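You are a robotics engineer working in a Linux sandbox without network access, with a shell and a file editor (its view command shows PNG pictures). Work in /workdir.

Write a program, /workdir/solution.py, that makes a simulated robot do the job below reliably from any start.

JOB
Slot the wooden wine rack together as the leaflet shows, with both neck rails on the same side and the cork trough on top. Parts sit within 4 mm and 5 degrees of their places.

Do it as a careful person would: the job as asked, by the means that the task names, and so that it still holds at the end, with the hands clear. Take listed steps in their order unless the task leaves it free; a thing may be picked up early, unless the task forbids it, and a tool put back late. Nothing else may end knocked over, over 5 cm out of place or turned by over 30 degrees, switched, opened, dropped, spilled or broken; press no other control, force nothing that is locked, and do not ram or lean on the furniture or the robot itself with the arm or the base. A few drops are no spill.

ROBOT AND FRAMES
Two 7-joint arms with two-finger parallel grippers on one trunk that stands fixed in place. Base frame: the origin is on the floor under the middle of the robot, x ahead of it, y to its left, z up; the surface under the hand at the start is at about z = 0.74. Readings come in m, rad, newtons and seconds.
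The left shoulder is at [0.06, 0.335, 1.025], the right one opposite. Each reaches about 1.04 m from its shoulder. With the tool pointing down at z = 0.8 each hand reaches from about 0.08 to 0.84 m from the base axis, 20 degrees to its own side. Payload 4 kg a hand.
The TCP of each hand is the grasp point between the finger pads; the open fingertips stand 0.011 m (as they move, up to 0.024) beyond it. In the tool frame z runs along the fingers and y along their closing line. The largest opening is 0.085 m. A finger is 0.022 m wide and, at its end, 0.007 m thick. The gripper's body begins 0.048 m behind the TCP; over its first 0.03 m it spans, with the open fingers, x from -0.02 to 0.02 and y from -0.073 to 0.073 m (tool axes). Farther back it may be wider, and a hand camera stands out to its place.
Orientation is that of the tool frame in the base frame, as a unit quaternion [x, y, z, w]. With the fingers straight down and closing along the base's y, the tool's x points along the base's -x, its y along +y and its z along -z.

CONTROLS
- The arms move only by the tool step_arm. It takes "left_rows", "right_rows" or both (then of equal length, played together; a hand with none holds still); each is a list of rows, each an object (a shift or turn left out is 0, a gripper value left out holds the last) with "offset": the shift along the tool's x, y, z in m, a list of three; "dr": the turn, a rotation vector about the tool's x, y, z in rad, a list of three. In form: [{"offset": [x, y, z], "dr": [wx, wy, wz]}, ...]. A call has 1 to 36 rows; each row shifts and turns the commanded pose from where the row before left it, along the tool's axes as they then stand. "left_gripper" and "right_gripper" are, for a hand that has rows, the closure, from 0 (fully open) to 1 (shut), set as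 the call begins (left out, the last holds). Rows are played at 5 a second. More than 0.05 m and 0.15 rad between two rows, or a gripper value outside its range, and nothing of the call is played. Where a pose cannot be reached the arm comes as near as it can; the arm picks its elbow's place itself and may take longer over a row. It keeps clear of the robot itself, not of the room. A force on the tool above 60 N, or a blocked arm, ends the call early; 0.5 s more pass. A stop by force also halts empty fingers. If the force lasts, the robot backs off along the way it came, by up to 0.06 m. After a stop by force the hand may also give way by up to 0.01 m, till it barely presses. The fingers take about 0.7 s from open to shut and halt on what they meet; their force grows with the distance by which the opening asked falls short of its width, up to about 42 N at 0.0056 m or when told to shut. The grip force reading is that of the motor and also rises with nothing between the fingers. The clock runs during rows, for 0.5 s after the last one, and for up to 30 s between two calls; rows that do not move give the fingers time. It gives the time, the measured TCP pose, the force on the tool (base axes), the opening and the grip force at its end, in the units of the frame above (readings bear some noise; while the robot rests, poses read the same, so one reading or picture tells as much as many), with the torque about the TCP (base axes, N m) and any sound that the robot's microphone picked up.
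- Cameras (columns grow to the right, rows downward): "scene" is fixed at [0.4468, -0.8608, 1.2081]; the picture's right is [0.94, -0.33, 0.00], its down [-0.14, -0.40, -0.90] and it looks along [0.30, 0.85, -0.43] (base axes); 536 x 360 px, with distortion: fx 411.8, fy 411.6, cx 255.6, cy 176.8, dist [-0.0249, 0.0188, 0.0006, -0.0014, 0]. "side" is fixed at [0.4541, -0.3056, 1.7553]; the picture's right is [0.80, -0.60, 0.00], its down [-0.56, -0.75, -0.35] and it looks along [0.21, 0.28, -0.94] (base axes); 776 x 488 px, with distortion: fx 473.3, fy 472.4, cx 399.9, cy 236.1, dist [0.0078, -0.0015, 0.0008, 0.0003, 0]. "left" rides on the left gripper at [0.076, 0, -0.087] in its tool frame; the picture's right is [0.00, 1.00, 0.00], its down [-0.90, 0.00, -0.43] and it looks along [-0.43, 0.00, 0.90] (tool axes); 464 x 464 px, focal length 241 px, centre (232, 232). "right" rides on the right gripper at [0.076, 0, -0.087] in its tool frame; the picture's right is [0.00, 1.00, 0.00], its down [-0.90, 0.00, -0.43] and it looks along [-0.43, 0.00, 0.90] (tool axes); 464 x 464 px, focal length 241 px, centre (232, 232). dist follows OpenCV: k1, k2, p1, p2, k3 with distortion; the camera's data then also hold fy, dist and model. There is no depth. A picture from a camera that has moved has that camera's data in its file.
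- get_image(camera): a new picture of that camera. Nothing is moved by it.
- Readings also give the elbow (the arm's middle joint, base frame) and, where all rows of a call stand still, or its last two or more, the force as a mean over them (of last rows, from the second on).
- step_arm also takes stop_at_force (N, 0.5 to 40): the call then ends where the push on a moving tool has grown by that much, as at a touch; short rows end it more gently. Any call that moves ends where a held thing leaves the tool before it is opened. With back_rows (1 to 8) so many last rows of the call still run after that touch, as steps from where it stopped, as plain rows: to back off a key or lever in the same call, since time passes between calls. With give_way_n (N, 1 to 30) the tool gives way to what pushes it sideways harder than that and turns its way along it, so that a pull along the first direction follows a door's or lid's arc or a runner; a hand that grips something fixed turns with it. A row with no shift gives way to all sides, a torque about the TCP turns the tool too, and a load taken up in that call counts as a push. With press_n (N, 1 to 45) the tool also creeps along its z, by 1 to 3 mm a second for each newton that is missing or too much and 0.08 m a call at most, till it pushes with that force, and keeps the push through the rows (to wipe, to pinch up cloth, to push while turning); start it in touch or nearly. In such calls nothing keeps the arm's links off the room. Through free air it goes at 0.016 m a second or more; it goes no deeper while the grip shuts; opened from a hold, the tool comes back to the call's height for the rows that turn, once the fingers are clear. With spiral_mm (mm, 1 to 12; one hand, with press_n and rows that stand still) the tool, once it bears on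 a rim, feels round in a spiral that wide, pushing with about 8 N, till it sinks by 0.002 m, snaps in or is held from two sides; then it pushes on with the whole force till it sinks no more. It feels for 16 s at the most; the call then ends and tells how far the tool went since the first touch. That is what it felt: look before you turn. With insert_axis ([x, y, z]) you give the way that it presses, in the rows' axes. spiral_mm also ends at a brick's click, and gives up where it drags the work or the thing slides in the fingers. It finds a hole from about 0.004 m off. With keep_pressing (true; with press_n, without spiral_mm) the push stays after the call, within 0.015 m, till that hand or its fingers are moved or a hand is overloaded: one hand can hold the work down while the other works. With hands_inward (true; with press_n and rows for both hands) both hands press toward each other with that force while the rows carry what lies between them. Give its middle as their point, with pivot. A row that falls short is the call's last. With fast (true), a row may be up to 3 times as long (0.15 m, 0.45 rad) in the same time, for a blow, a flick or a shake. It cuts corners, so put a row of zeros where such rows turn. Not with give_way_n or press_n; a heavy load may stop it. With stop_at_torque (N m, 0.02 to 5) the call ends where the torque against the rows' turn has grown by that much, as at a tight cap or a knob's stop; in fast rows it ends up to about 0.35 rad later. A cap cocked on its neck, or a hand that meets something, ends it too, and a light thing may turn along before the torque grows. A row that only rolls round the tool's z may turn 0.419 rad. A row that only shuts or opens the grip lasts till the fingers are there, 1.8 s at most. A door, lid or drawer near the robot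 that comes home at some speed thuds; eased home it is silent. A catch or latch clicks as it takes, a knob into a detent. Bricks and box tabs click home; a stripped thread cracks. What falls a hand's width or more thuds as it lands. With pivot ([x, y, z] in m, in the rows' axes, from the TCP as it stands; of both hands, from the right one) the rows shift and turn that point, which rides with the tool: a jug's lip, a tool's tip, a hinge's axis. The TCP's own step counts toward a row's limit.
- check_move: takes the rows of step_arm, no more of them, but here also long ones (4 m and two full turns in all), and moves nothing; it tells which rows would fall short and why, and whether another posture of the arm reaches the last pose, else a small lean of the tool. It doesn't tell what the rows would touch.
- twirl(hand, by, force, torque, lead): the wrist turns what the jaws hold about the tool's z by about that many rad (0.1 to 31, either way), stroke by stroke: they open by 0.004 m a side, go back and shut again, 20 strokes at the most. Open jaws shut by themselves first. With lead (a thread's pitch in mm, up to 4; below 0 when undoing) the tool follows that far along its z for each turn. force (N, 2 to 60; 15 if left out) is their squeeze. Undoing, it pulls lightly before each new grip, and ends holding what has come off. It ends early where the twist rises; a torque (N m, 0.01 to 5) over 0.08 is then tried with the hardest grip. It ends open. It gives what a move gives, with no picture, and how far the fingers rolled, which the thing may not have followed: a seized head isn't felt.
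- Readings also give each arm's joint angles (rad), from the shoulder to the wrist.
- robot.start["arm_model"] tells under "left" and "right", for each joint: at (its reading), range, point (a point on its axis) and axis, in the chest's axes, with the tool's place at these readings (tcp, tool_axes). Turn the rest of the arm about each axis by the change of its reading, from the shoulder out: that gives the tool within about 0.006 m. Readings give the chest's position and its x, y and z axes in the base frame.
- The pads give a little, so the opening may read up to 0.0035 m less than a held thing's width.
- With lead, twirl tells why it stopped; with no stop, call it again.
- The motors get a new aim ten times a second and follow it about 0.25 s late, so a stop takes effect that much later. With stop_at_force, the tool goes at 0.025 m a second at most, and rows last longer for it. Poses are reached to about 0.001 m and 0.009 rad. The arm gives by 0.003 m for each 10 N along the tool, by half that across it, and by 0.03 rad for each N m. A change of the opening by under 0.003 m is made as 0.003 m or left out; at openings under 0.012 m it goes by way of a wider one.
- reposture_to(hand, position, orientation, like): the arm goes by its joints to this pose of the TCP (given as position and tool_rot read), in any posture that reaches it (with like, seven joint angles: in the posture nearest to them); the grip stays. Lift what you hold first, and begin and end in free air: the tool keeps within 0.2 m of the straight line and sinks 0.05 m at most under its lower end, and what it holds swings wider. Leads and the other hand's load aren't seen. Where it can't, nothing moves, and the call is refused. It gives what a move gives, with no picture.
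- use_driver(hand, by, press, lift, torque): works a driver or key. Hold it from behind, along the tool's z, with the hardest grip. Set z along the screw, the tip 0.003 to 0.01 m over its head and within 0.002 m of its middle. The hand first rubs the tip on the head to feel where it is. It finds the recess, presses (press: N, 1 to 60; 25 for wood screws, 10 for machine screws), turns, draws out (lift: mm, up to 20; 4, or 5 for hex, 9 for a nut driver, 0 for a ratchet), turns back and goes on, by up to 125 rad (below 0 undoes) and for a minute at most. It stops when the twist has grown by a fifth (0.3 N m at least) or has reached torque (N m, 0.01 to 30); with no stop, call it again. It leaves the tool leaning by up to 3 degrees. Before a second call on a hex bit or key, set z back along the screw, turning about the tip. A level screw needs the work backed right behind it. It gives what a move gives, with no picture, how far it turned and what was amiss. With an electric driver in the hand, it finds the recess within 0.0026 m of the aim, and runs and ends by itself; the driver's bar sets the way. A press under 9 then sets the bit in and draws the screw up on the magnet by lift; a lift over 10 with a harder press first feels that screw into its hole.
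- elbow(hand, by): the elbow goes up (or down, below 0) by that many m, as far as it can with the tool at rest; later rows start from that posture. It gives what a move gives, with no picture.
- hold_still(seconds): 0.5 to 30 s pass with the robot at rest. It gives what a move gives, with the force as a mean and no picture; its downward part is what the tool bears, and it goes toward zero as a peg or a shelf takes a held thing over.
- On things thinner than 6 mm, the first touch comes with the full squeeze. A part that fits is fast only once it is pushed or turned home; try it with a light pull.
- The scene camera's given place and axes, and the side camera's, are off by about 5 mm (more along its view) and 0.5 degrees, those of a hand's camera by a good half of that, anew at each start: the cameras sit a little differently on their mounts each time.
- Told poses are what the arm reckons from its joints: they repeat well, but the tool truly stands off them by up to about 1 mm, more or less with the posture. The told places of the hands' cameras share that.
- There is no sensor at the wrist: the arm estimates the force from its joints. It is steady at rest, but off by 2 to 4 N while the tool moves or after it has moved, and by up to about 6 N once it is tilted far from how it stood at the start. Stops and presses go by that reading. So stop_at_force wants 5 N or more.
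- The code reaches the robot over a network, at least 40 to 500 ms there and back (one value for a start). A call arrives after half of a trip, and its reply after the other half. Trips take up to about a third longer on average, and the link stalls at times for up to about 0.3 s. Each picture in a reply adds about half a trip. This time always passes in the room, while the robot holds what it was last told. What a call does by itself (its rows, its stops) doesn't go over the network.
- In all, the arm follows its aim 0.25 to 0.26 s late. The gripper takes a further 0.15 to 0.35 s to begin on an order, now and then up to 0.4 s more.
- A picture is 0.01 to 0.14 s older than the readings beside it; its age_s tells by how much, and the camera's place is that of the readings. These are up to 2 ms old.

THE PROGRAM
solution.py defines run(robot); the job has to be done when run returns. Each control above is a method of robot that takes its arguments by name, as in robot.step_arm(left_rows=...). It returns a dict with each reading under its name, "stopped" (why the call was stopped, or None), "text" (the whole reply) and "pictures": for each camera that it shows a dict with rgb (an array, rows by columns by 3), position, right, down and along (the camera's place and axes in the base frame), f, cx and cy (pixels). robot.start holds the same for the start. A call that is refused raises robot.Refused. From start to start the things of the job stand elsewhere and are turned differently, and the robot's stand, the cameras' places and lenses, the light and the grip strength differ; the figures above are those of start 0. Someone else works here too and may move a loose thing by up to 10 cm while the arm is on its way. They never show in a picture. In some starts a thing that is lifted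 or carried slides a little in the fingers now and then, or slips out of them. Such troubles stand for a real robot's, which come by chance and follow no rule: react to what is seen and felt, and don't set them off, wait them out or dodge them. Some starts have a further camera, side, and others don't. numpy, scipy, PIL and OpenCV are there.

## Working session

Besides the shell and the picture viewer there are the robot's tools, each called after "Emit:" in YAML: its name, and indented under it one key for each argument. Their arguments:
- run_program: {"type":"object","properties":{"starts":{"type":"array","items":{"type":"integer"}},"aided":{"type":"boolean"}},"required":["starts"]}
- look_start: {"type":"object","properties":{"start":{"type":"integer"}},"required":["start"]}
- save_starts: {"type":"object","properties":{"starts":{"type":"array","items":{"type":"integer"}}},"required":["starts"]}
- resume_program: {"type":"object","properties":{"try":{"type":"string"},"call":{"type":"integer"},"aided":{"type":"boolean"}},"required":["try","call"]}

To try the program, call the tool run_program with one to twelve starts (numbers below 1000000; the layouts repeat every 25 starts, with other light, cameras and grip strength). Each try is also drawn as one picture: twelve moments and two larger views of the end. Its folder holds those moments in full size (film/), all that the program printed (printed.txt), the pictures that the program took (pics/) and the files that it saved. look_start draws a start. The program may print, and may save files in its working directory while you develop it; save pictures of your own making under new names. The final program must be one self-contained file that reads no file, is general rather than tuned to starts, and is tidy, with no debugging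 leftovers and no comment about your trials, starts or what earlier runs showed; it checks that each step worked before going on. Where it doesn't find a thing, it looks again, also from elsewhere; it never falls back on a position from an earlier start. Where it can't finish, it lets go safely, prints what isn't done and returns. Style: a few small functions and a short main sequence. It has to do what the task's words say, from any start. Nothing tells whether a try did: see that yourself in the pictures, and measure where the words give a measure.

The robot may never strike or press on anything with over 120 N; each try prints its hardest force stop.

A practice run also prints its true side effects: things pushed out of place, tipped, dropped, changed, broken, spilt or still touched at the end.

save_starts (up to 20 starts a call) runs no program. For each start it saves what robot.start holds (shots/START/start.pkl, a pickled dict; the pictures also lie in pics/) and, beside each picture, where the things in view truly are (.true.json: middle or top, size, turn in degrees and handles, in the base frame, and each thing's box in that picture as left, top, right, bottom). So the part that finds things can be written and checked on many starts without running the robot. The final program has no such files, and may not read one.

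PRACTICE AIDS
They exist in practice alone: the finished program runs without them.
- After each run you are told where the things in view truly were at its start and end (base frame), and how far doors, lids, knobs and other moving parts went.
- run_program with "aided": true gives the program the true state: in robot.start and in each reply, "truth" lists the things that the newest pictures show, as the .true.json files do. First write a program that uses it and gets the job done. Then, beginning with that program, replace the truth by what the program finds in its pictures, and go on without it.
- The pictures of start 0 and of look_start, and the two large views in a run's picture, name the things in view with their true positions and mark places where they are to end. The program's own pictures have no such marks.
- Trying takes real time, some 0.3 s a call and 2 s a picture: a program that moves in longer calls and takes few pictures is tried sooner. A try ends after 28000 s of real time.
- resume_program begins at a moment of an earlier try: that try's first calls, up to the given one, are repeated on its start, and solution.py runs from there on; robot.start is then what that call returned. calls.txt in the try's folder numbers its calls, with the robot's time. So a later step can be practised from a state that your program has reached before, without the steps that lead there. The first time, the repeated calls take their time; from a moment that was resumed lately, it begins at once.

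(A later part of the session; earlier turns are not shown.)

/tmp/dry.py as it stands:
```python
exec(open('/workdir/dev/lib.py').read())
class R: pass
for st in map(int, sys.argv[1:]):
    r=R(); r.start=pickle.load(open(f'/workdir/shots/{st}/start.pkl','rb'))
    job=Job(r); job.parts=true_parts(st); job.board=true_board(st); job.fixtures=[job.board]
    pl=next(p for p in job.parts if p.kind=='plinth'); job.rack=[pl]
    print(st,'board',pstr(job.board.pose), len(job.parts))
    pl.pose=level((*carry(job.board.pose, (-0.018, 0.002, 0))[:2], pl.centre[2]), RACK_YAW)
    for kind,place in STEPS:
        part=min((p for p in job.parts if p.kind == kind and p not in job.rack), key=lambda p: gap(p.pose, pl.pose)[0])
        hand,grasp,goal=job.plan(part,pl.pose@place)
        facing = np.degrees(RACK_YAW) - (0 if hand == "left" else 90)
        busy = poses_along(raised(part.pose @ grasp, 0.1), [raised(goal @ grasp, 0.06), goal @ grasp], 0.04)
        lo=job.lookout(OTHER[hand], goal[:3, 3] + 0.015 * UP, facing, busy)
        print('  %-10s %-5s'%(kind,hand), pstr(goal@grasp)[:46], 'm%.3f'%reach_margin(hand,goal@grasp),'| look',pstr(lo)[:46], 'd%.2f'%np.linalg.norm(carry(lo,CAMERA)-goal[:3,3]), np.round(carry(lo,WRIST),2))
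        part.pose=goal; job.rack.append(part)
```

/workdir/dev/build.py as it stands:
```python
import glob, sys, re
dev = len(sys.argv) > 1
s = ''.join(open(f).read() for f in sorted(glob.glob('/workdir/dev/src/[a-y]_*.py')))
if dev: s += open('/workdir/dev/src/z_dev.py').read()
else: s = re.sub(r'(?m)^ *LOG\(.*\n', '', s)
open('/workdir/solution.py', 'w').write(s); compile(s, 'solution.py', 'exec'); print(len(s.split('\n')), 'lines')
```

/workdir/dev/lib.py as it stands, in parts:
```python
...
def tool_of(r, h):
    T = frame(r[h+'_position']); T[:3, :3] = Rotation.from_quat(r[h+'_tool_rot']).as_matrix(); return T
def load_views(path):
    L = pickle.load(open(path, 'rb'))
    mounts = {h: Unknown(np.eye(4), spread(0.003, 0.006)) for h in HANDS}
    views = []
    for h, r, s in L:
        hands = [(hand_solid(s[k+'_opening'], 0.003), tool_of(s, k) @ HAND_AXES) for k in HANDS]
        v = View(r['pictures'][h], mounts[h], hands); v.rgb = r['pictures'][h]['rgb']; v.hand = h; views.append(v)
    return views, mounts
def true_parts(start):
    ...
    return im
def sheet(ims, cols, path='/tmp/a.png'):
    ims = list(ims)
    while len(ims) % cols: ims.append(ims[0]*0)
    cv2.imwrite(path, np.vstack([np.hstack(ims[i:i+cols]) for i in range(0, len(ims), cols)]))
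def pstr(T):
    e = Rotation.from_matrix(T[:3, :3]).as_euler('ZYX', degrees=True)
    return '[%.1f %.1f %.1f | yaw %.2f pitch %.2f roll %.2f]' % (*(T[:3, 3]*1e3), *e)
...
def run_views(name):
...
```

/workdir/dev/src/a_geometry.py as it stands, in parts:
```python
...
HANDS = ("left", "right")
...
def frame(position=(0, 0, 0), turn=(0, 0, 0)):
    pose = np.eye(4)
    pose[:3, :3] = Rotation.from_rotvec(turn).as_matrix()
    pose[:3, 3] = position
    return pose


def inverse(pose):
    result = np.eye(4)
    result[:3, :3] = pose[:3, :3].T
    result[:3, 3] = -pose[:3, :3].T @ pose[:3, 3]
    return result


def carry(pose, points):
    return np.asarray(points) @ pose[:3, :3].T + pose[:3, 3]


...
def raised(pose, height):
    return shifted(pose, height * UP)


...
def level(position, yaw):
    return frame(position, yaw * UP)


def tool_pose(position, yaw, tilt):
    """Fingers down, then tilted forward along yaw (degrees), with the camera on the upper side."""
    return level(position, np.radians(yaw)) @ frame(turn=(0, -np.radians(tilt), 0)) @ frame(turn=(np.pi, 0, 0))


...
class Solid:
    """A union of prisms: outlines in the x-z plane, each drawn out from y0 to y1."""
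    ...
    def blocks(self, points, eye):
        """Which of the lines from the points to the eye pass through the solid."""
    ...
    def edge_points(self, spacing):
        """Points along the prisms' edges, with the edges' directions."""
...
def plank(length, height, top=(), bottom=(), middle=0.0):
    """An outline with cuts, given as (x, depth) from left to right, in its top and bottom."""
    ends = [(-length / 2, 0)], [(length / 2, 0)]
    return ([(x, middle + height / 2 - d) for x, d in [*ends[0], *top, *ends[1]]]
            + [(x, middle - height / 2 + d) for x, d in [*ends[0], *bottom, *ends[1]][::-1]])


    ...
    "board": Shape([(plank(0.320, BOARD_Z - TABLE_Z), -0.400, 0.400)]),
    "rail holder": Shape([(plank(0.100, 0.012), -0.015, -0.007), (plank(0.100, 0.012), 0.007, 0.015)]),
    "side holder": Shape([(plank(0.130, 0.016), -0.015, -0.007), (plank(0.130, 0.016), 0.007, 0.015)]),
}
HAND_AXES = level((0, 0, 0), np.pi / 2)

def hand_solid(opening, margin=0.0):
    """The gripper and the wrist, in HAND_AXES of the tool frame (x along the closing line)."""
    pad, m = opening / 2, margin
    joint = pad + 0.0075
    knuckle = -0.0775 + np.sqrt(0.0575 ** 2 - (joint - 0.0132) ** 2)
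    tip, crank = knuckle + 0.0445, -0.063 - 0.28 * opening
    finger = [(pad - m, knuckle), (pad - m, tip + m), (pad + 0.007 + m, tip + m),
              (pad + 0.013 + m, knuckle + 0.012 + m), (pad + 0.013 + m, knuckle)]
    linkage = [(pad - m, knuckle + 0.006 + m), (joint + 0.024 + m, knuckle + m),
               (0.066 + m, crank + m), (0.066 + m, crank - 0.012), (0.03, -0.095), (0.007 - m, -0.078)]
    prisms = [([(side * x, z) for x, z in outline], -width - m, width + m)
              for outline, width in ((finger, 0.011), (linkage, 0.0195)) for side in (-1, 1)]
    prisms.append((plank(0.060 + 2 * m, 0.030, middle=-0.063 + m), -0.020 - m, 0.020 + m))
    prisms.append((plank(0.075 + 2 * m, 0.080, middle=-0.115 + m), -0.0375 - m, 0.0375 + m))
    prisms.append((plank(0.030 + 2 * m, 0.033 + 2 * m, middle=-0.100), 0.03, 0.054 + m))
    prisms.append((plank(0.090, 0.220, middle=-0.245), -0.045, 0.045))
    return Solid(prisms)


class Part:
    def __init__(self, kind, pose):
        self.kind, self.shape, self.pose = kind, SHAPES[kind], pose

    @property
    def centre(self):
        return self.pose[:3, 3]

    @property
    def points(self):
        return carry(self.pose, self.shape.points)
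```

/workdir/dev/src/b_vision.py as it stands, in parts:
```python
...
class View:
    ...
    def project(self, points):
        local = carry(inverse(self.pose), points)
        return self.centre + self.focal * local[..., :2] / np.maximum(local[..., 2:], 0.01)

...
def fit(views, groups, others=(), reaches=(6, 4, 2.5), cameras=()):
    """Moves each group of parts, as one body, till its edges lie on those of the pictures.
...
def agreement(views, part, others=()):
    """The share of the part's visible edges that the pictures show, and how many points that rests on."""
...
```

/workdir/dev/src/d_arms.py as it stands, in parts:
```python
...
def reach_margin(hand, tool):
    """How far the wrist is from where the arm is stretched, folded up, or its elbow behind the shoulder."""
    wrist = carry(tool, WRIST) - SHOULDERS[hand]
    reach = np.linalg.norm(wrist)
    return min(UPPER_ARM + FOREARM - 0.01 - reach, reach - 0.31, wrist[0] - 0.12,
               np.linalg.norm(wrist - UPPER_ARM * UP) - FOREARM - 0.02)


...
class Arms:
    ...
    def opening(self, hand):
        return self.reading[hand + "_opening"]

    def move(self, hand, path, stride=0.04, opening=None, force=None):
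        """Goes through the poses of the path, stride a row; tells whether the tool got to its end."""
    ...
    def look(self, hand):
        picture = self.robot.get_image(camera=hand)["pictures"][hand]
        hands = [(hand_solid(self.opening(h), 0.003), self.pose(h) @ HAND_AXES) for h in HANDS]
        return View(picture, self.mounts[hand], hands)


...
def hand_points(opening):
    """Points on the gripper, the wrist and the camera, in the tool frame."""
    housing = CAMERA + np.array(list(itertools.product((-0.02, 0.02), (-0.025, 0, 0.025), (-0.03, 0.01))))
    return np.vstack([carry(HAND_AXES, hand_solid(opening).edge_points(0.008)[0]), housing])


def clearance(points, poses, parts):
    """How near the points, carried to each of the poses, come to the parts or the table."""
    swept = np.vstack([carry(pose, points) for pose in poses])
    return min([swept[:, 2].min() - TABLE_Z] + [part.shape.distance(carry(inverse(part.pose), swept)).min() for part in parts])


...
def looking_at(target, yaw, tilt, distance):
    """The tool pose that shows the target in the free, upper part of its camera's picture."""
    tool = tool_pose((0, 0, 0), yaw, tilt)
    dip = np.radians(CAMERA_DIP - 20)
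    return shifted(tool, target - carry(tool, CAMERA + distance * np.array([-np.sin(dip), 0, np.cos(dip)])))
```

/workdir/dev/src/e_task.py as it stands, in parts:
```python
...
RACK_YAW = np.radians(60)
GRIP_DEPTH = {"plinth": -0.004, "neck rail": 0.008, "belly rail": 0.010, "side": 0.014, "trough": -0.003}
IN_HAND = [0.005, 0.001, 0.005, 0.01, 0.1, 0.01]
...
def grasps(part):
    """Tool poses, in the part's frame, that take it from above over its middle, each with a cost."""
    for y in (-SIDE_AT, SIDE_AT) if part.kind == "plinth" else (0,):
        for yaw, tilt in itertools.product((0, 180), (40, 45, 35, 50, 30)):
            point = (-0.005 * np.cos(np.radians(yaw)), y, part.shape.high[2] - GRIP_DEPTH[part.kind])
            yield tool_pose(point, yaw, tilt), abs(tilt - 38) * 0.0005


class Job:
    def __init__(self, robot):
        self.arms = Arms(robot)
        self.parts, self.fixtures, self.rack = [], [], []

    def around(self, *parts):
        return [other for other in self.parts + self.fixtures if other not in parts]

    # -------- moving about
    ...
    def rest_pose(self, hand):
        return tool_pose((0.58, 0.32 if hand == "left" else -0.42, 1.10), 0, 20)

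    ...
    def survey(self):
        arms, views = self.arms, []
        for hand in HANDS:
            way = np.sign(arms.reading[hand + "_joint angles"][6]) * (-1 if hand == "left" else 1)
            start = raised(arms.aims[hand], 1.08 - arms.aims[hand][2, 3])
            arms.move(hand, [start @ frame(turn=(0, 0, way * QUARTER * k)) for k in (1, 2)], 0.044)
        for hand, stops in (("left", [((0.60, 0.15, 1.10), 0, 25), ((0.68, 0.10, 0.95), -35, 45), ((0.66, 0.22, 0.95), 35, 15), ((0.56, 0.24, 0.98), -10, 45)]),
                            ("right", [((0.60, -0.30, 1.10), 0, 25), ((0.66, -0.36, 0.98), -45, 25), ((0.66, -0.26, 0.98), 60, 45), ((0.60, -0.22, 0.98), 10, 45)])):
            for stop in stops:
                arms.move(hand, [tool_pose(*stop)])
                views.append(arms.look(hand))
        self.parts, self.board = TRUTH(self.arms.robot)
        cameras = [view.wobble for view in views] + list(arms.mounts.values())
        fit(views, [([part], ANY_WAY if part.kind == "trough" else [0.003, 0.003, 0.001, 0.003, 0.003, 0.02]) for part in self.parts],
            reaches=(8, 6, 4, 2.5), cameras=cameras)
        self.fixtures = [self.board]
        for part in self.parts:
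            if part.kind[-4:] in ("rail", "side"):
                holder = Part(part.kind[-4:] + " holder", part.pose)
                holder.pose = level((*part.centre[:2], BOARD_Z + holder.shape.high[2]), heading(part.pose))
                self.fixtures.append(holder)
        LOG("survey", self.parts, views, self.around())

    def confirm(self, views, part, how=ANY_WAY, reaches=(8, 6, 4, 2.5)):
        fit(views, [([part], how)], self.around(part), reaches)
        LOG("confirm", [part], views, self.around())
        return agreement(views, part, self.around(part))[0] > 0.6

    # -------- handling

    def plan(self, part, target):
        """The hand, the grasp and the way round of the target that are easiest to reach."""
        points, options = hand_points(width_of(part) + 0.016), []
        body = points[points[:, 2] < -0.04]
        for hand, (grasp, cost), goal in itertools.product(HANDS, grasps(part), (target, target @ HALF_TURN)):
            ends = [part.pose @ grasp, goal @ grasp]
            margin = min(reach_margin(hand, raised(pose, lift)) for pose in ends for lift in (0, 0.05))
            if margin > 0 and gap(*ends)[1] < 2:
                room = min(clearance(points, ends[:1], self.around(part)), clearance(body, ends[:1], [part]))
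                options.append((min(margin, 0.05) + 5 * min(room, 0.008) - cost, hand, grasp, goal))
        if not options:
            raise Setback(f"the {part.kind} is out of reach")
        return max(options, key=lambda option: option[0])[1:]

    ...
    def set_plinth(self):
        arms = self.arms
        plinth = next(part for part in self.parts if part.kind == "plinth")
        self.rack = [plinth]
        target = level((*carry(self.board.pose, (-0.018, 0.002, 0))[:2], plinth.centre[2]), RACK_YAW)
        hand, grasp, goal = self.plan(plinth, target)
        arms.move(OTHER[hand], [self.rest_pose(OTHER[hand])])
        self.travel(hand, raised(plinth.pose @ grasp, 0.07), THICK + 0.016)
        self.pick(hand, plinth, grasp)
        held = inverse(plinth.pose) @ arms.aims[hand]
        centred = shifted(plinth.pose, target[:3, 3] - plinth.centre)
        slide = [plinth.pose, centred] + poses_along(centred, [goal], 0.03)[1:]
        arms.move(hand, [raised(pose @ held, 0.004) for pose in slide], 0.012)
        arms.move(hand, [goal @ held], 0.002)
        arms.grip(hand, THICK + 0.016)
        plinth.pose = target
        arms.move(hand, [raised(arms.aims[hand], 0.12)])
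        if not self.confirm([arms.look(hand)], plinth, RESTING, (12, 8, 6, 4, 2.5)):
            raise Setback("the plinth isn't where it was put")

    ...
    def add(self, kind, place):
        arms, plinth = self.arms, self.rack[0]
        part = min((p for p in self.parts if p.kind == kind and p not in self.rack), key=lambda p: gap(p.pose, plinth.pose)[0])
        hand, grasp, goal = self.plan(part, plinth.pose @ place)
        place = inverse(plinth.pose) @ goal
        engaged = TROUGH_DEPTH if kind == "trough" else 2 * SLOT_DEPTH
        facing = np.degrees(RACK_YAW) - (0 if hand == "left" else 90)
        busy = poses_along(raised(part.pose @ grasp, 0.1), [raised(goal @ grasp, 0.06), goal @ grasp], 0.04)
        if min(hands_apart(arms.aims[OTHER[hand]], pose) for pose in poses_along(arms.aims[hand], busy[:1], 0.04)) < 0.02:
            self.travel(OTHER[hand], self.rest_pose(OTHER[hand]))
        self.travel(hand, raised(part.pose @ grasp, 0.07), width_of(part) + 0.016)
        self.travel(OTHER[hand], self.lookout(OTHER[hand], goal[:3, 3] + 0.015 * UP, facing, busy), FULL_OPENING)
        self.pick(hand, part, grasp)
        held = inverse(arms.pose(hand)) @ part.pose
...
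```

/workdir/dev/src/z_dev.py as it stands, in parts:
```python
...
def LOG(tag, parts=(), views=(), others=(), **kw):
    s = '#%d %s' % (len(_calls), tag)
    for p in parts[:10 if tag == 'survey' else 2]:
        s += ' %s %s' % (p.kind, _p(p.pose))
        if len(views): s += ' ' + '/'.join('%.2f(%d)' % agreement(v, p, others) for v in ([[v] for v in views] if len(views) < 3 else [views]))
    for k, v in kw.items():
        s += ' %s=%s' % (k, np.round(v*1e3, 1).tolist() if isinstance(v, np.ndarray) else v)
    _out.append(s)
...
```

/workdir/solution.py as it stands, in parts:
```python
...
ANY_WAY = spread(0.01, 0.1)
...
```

```bash
cd /workdir; python3 - <<'E'
p='dev/src/a_geometry.py'; s=open(p).read()
s=s.replace("-0.015, -0.007), (plank(0.100, 0.012), 0.007, 0.015)","-0.0127, -0.007), (plank(0.100, 0.012), 0.007, 0.0127)")
s=s.replace("-0.015, -0.007), (plank(0.130, 0.016), 0.007, 0.015)","-0.0127, -0.007), (plank(0.130, 0.016), 0.007, 0.0127)")
open(p,'w').write(s)
p='dev/src/e_task.py'; s=open(p).read()
s=s.replace('''GRIP_DEPTH = {"plinth": -0.004, "neck rail": 0.008, "belly rail": 0.010, "side": 0.014, "trough": -0.003}''',
'''GRIP_DEPTH = {"plinth": -0.004, "neck rail": 0.017, "belly rail": 0.017, "side": 0.022, "trough": -0.003}''')
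a=s.index("        for yaw, tilt in itertools.product((0, 180)"); b=s.index("class Job")
s=s[:a]+'''        for yaw, tilt, less in itertools.product((0, 180), (30, 35, 40, 45, 50), (0, 0.004, 0.008)):
            point = (-0.005 * np.cos(np.radians(yaw)), y, part.shape.high[2] - GRIP_DEPTH[part.kind] + less)
            yield tool_pose(point, yaw, tilt), abs(tilt - 35) * 0.0003 + 1.5 * less


'''+s[b:]
s=s.replace("min(clearance(points, ends[:1], self.around(part)), clearance(body, ends[:1], [part]))","min(clearance(points, ends[:1], self.around(part)), clearance(body, ends[:1], [part]))")
s=s.replace("5 * min(room, 0.008)","8 * min(room, 0.005)")
a=s.index("    def confirm("); b=s.index("    # -------- handling")
s=s[:a]+'''    def confirm(self, views, part, how=ANY_WAY, widest=(8, 6, 4, 2.5)):
        start, results = part.pose, []
        for reaches in (3, 2.5), widest:
            part.pose = start
            fit(views, [([part], how)], self.around(part), reaches)
            results.append((agreement(views, part, self.around(part))[0], part.pose))
            LOG("confirm", [part], views, self.around())
            if results[-1][0] > 0.8:
                break
        share, part.pose = max(results, key=lambda result: result[0])
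        return share > 0.55

'''+s[b:]
a=s.index('        for hand in HANDS:\n            job.arms.look(hand)')
s=s[:a]+'''        arms = job.arms
        spot = job.spot
        for hand in HANDS:
            arms.look(hand)
        for hand in HANDS:
            arms.move(hand, [raised(arms.aims[hand], max(0.01, 1.12 - arms.aims[hand][2, 3])), job.rest_pose(hand)])
        robot.get_image(camera="scene")
        for hand, stops in (("left", [(0, 20, 0.42), (-35, 45, 0.36), (35, 35, 0.36)]), ("right", [(0, 20, 0.42), (50, 45, 0.36), (-30, 35, 0.36)])):
            for stop in stops:
                pose = looking_at(np.r_[spot[:2], 0.78], *stop)
                arms.move(hand, [raised(pose, max(0, 1.09 - pose[2, 3]))], opening=None if arms.opening(hand) > 0.005 else 0.085)
                arms.look(hand)
            arms.move(hand, [job.rest_pose(hand)])
'''
s=s.replace("""        hand, grasp, goal = self.plan(part, plinth.pose @ place)
""","""        hand, grasp, goal = self.plan(part, plinth.pose @ place)
        self.spot = (part.centre + plinth.centre) / 2
""")
s=s.replace("""        self.rack = [plinth]
""","""        self.rack = [plinth]
        self.spot = plinth.centre
""")
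open(p,'w').write(s)
E
python3 /tmp/dry.py 0 13 | cut -c1-90;python3 dev/build.py dev
```

```text
0 board [696.9 -30.2 744.5 | yaw -2.00 pitch 0.00 roll 0.00] 10
  neck rail  left  [717.1 48.5 806.0 | yaw -30.00 pitch -30.00 ro m0.160 | look [632.2 -10
  belly rail left  [632.1 -98.7 806.0 | yaw -30.00 pitch -30.00 r m0.158 | look [533.2 -28
  side       right [763.1 -81.9 885.0 | yaw 60.00 pitch -35.00 ro m0.093 | look [611.0 11.
  side       right [589.9 18.1 885.0 | yaw 60.00 pitch -35.00 rol m0.187 | look [426.4 51.
  neck rail  left  [717.1 48.5 926.0 | yaw -30.00 pitch -35.00 ro m0.163 | look [632.2 -10
  belly rail left  [632.1 -98.7 926.0 | yaw -30.00 pitch -35.00 r m0.161 | look [547.2 -25
  side       right [763.1 -81.9 1009.0 | yaw 60.00 pitch -40.00 r m0.077 | look [611.0 11.
  side       right [589.9 18.1 1009.0 | yaw 60.00 pitch -35.00 ro m0.183 | look [414.1 22.
  trough     right [674.6 -25.1 1050.0 | yaw -30.00 pitch -45.00  m0.080 | look [580.0 320
13 board [738.0 -69.0 744.5 | yaw 0.00 pitch 0.00 roll 0.00] 10
  neck rail  left  [758.2 9.1 806.0 | yaw -30.00 pitch -30.00 rol m0.107 | look [673.3 -14
  belly rail left  [673.2 -138.1 806.0 | yaw -30.00 pitch -30.00  m0.102 | look [574.3 -31
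  side       right [804.1 -121.3 885.0 | yaw 60.00 pitch -40.00 r m0.072 | look [652.1 -27
  side       right [630.9 -21.3 885.0 | yaw 60.00 pitch -35.00 ro m0.205 | look [457.6 14.
  neck rail  left  [758.2 9.1 926.0 | yaw -30.00 pitch -35.00 rol m0.112 | look [673.3 -14
  belly rail left  [673.2 -138.1 926.0 | yaw -30.00 pitch -35.00  m0.107 | look [588.3 -29
  side       right [804.1 -121.3 1009.0 | yaw 60.00 pitch -50.00  m0.073 | look [652.1 -27
  side       right [630.9 -21.3 1009.0 | yaw 60.00 pitch -35.00 r m0.164 | look [457.6 14.
  trough     right [715.7 -64.5 1050.0 | yaw -30.00 pitch -45.00  m0.076 | look [580.0 320
846 lines
```

```bash
cd /workdir; cat > /tmp/q.py <<'E'
exec(open('/workdir/dev/lib.py').read())
parts=true_parts(13); sides=[p for p in parts if p.kind=='side']; part=sides[1]
pts=hand_points(0.028); body=pts[pts[:,2]<-0.04]
for g,c in list(grasps(part))[:15]:
    print(pstr(g), '%.1f %.1f'%(1e3*clearance(pts,[part.pose@g],[p for p in parts if p is not part]),1e3*clearance(body,[part.pose@g],[part])), '%.3f'%reach_margin('right',raised(level((.8066,-.117,.975),RACK_YAW)@g,.05)))
E
python3 /tmp/q.py
```

```text
[-5.0 0.0 34.0 | yaw 0.00 pitch -30.00 roll 180.00] -5.0 7.0 -0.011
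[-5.0 0.0 38.0 | yaw 0.00 pitch -30.00 roll 180.00] -5.0 10.2 -0.013
[-5.0 0.0 42.0 | yaw 0.00 pitch -30.00 roll 180.00] -3.5 13.8 -0.015
[-5.0 0.0 34.0 | yaw 0.00 pitch -35.00 roll 180.00] -5.0 5.2 0.007
[-5.0 0.0 38.0 | yaw 0.00 pitch -35.00 roll 180.00] -5.0 7.4 0.005
[-5.0 0.0 42.0 | yaw 0.00 pitch -35.00 roll 180.00] -5.0 10.7 0.004
[-5.0 0.0 34.0 | yaw 0.00 pitch -40.00 roll 180.00] -5.0 1.9 0.024
[-5.0 0.0 38.0 | yaw 0.00 pitch -40.00 roll 180.00] -5.0 5.3 0.023
[-5.0 0.0 42.0 | yaw 0.00 pitch -40.00 roll 180.00] -5.0 7.7 0.021
[-5.0 0.0 34.0 | yaw 0.00 pitch -45.00 roll 180.00] -5.0 -2.2 0.041
[-5.0 0.0 38.0 | yaw 0.00 pitch -45.00 roll 180.00] -5.0 1.8 0.040
[-5.0 0.0 42.0 | yaw 0.00 pitch -45.00 roll 180.00] -5.0 5.4 0.038
[-5.0 0.0 34.0 | yaw 0.00 pitch -50.00 roll 180.00] -5.0 -2.5 0.058
[-5.0 0.0 38.0 | yaw 0.00 pitch -50.00 roll 180.00] -5.0 -2.3 0.056
[-5.0 0.0 42.0 | yaw 0.00 pitch -50.00 roll 180.00] -5.0 -1.3 0.055
```

```bash
cd /workdir; python3 - <<'E'
p='dev/src/a_geometry.py'; s=open(p).read()
a=s.index("def hand_solid"); b=s.index("class Part")
s=s[:a]+'''def hand_solid(opening):
    """The gripper and the wrist, in HAND_AXES of the tool frame (x along the closing line)."""
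    pad, crank = opening / 2, -0.063 - 0.28 * opening
    knuckle = -0.0775 + np.sqrt(0.0575 ** 2 - (pad - 0.0057) ** 2)
    finger = [(pad, knuckle), (pad, knuckle + 0.0445), (pad + 0.007, knuckle + 0.0445), (pad + 0.013, knuckle + 0.007)]
    inner_link = [(pad + 0.001, knuckle + 0.005), (pad + 0.013, knuckle + 0.005), (0.020, -0.078), (0.007, -0.078)]
    outer_link = [(pad + 0.007, knuckle + 0.009), (pad + 0.030, knuckle - 0.001), (0.063 + 0.1 * opening, crank + 0.002),
                  (0.063 + 0.1 * opening, crank - 0.008), (0.030, -0.092), (0.015, -0.078)]
    prisms = [([(side * x, z) for x, z in outline], -width, width) for side in (-1, 1)
              for outline, width in ((finger, 0.011), (inner_link, 0.0195), (outer_link, 0.0135))]
    return Solid(prisms + [(plank(0.045, 0.030, middle=-0.063), -0.020, 0.020),
                           (plank(0.075, 0.080, middle=-0.115), -0.0375, 0.0375),
                           (plank(0.030, 0.033, middle=-0.100), 0.030, 0.054),
                           (plank(0.090, 0.220, middle=-0.245), -0.045, 0.045)])


'''+s[b:]
open(p,'w').write(s)
import re
for p in ('dev/lib.py','dev/src/d_arms.py'):
    s=open(p).read(); s=s.replace("_opening'], 0.003)","_opening'])").replace("self.opening(h), 0.003)","self.opening(h))"); open(p,'w').write(s)
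E
python3 - <<'E'
exec(open('/workdir/dev/lib.py').read())
def over(v,h,box,s):
    T=tool_of(v.reading,h)@HAND_AXES; S=hand_solid(v.reading[h+'_opening'])
    x0,y0,w,hh=box
    im=cv2.resize(v.rgb[y0:y0+hh,x0:x0+w,::-1],None,fx=s,fy=s,interpolation=cv2.INTER_CUBIC); im=(255*(im/255)**0.6).astype('u1')
    P=S.edge_points(0.001)[0]; eye=carry(inverse(T),v.pose[:3,3]); P=P[~S.blocks(P+0.0008*(eye-P)/np.linalg.norm(eye-P,axis=1)[:,None],eye)]
    for q in v.project(carry(T,P)): cv2.circle(im,tuple(np.round((q-(x0,y0)+.5)*s-.5).astype(int).tolist()),1,(0,255,0),-1)
    return im
V,m=run_views('008'); a=over(V[2],'left',(230,60,150,180),5)
V,m=run_views('009_start7'); m['right'].pose=frame(np.array([-1.59,0.76,-3.1])/1e3,np.array([0.33,-0.28,4.14])/1e3); m['left'].pose=frame(np.array([-3.68,0.71,5.01])/1e3,np.array([.8,-4.04,-1.24])/1e3)
b=over(V[174],'right',(80,240,300,224),4)
b=np.vstack([b,np.zeros((4,1200,3),'u1')])
cv2.imwrite('/tmp/a.png',np.hstack([a,b]))
E
```

```text
(no output)
```

View /tmp/a.png

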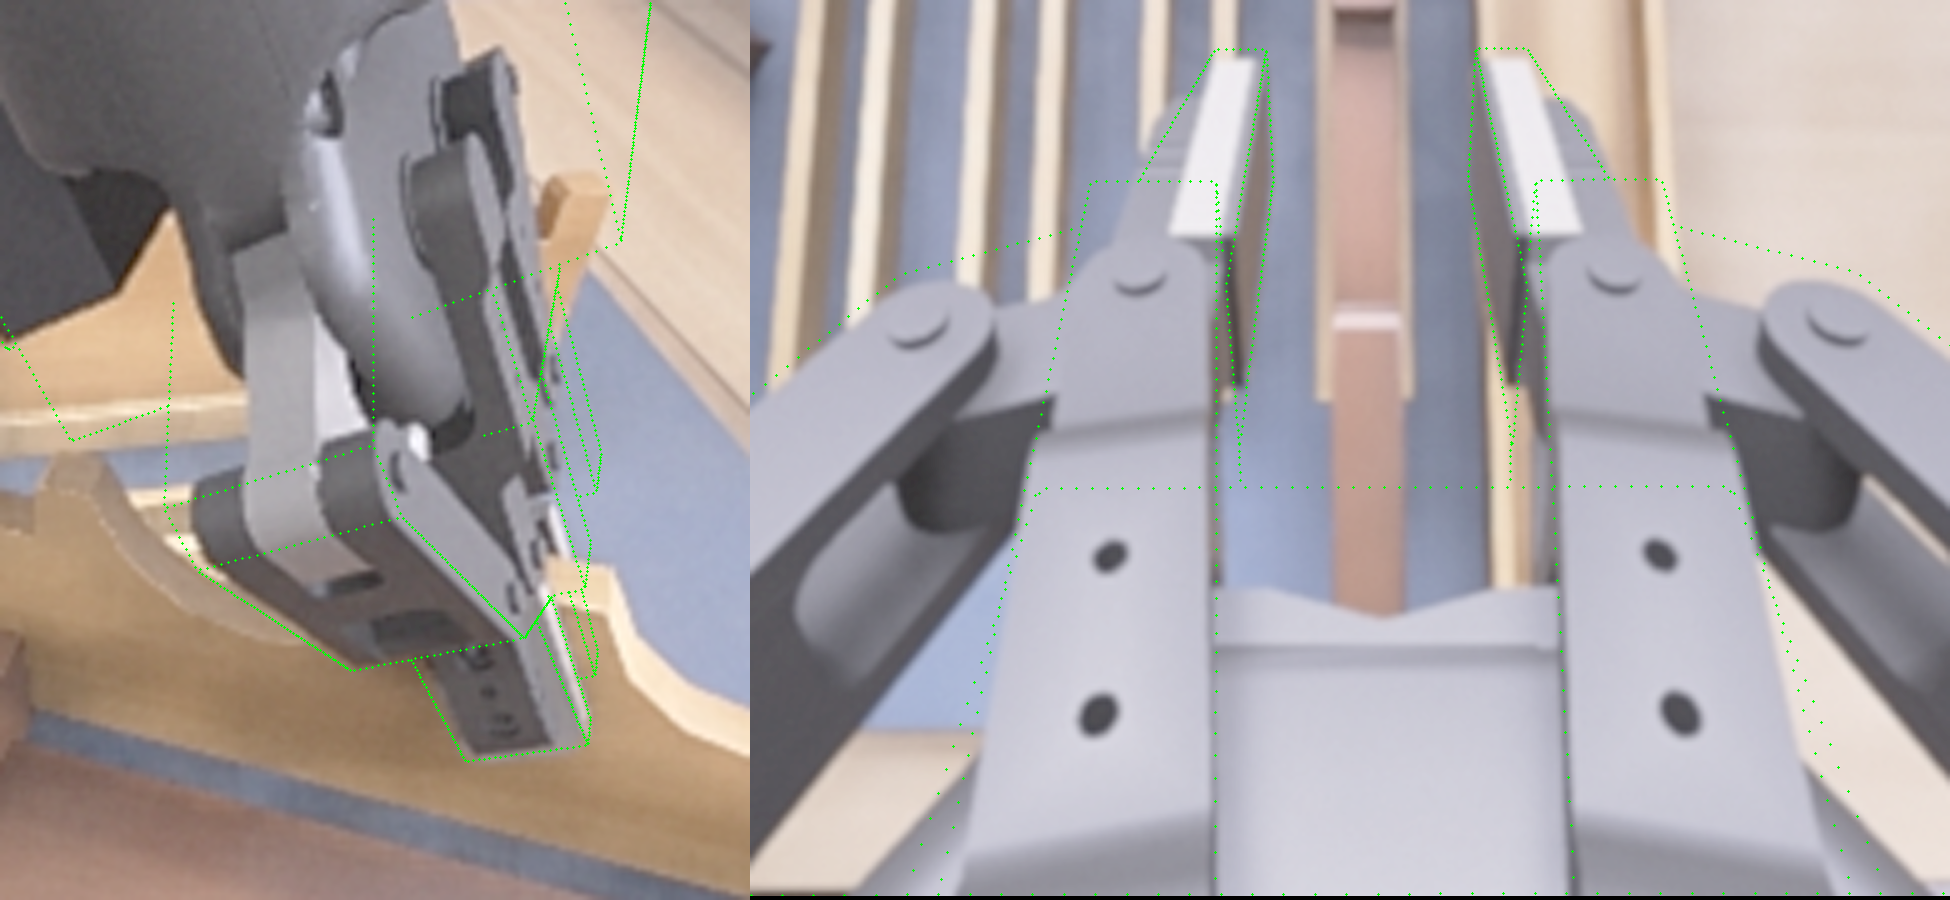

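```bash
cd /workdir; sed -i 's/(pad + 0.030, knuckle - 0.001)/(pad + 0.029, knuckle - 0.003)/' dev/src/a_geometry.py; sed -i 's/+ 0\.016)/+ 0.012)/g; s/+ 0\.016), \[\]/+ 0.012), []/' dev/src/e_task.py; python3 - <<'E'
p='/workdir/dev/src/e_task.py'; s=open(p).read()
s=s.replace("""                options.append((min(margin, 0.05) + 8 * min(room, 0.005) - cost, hand, grasp, goal))
""","""                if room > 0.001:
                    options.append((min(margin, 0.04) + 4 * min(room, 0.004) - cost, hand, grasp, goal))
""")
s=s.replace("point = (-0.005 * np.cos(np.radians(yaw)), y,","point = (0, y,")
s=s.replace("(0, 0.004, 0.008))","(0, 0.004, 0.008, 0.012))")
open(p,'w').write(s)
E
sed -i 's/hand_points(0.028)/hand_points(0.024)/; s/\[:15\]/[:20]/' /tmp/q.py; python3 /tmp/q.py; python3 /tmp/dry.py $(seq 0 24) 2>&1 | grep "side  \|Error\|Setback" | awk '{print $5, $10, $12}' | sed 's/m0\.\([0-9][0-9]\).*/m\1/' | awk '{print $1,$2}' | sort | uniq -c; python3 dev/build.py dev
```

```text
[0.0 0.0 34.0 | yaw 0.00 pitch -30.00 roll 180.00] -1.0 6.9 -0.014
[0.0 0.0 38.0 | yaw 0.00 pitch -30.00 roll 180.00] -1.0 10.3 -0.016
[0.0 0.0 42.0 | yaw 0.00 pitch -30.00 roll 180.00] 2.0 14.0 -0.017
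[0.0 0.0 46.0 | yaw 0.00 pitch -30.00 roll 180.00] 5.0 17.8 -0.019
[0.0 0.0 34.0 | yaw 0.00 pitch -35.00 roll 180.00] -1.5 4.7 0.004
[0.0 0.0 38.0 | yaw 0.00 pitch -35.00 roll 180.00] -1.0 7.3 0.003
[0.0 0.0 42.0 | yaw 0.00 pitch -35.00 roll 180.00] 0.4 10.8 0.001
[0.0 0.0 46.0 | yaw 0.00 pitch -35.00 roll 180.00] 4.1 14.5 -0.001
[0.0 0.0 34.0 | yaw 0.00 pitch -40.00 roll 180.00] -4.3 1.9 0.022
[0.0 0.0 38.0 | yaw 0.00 pitch -40.00 roll 180.00] -1.0 4.9 0.020
[0.0 0.0 42.0 | yaw 0.00 pitch -40.00 roll 180.00] -1.0 7.6 0.019
[0.0 0.0 46.0 | yaw 0.00 pitch -40.00 roll 180.00] 2.0 11.1 0.017
[0.0 0.0 34.0 | yaw 0.00 pitch -45.00 roll 180.00] -5.1 -2.2 0.039
[0.0 0.0 38.0 | yaw 0.00 pitch -45.00 roll 180.00] -3.2 1.8 0.037
[0.0 0.0 42.0 | yaw 0.00 pitch -45.00 roll 180.00] -1.0 5.0 0.036
[0.0 0.0 46.0 | yaw 0.00 pitch -45.00 roll 180.00] -0.4 7.8 0.034
[0.0 0.0 34.0 | yaw 0.00 pitch -50.00 roll 180.00] -5.1 -2.5 0.055
[0.0 0.0 38.0 | yaw 0.00 pitch -50.00 roll 180.00] -5.1 -2.3 0.054
[0.0 0.0 42.0 | yaw 0.00 pitch -50.00 roll 180.00] -2.2 -1.7 0.052
[0.0 0.0 46.0 | yaw 0.00 pitch -50.00 roll 180.00] -1.0 2.3 0.051
     25 1009.0 -35.00
     13 1021.0 -35.00
     12 1021.0 -40.00
     49 897.0 -35.00
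      1 897.0 -40.00
844 lines
```

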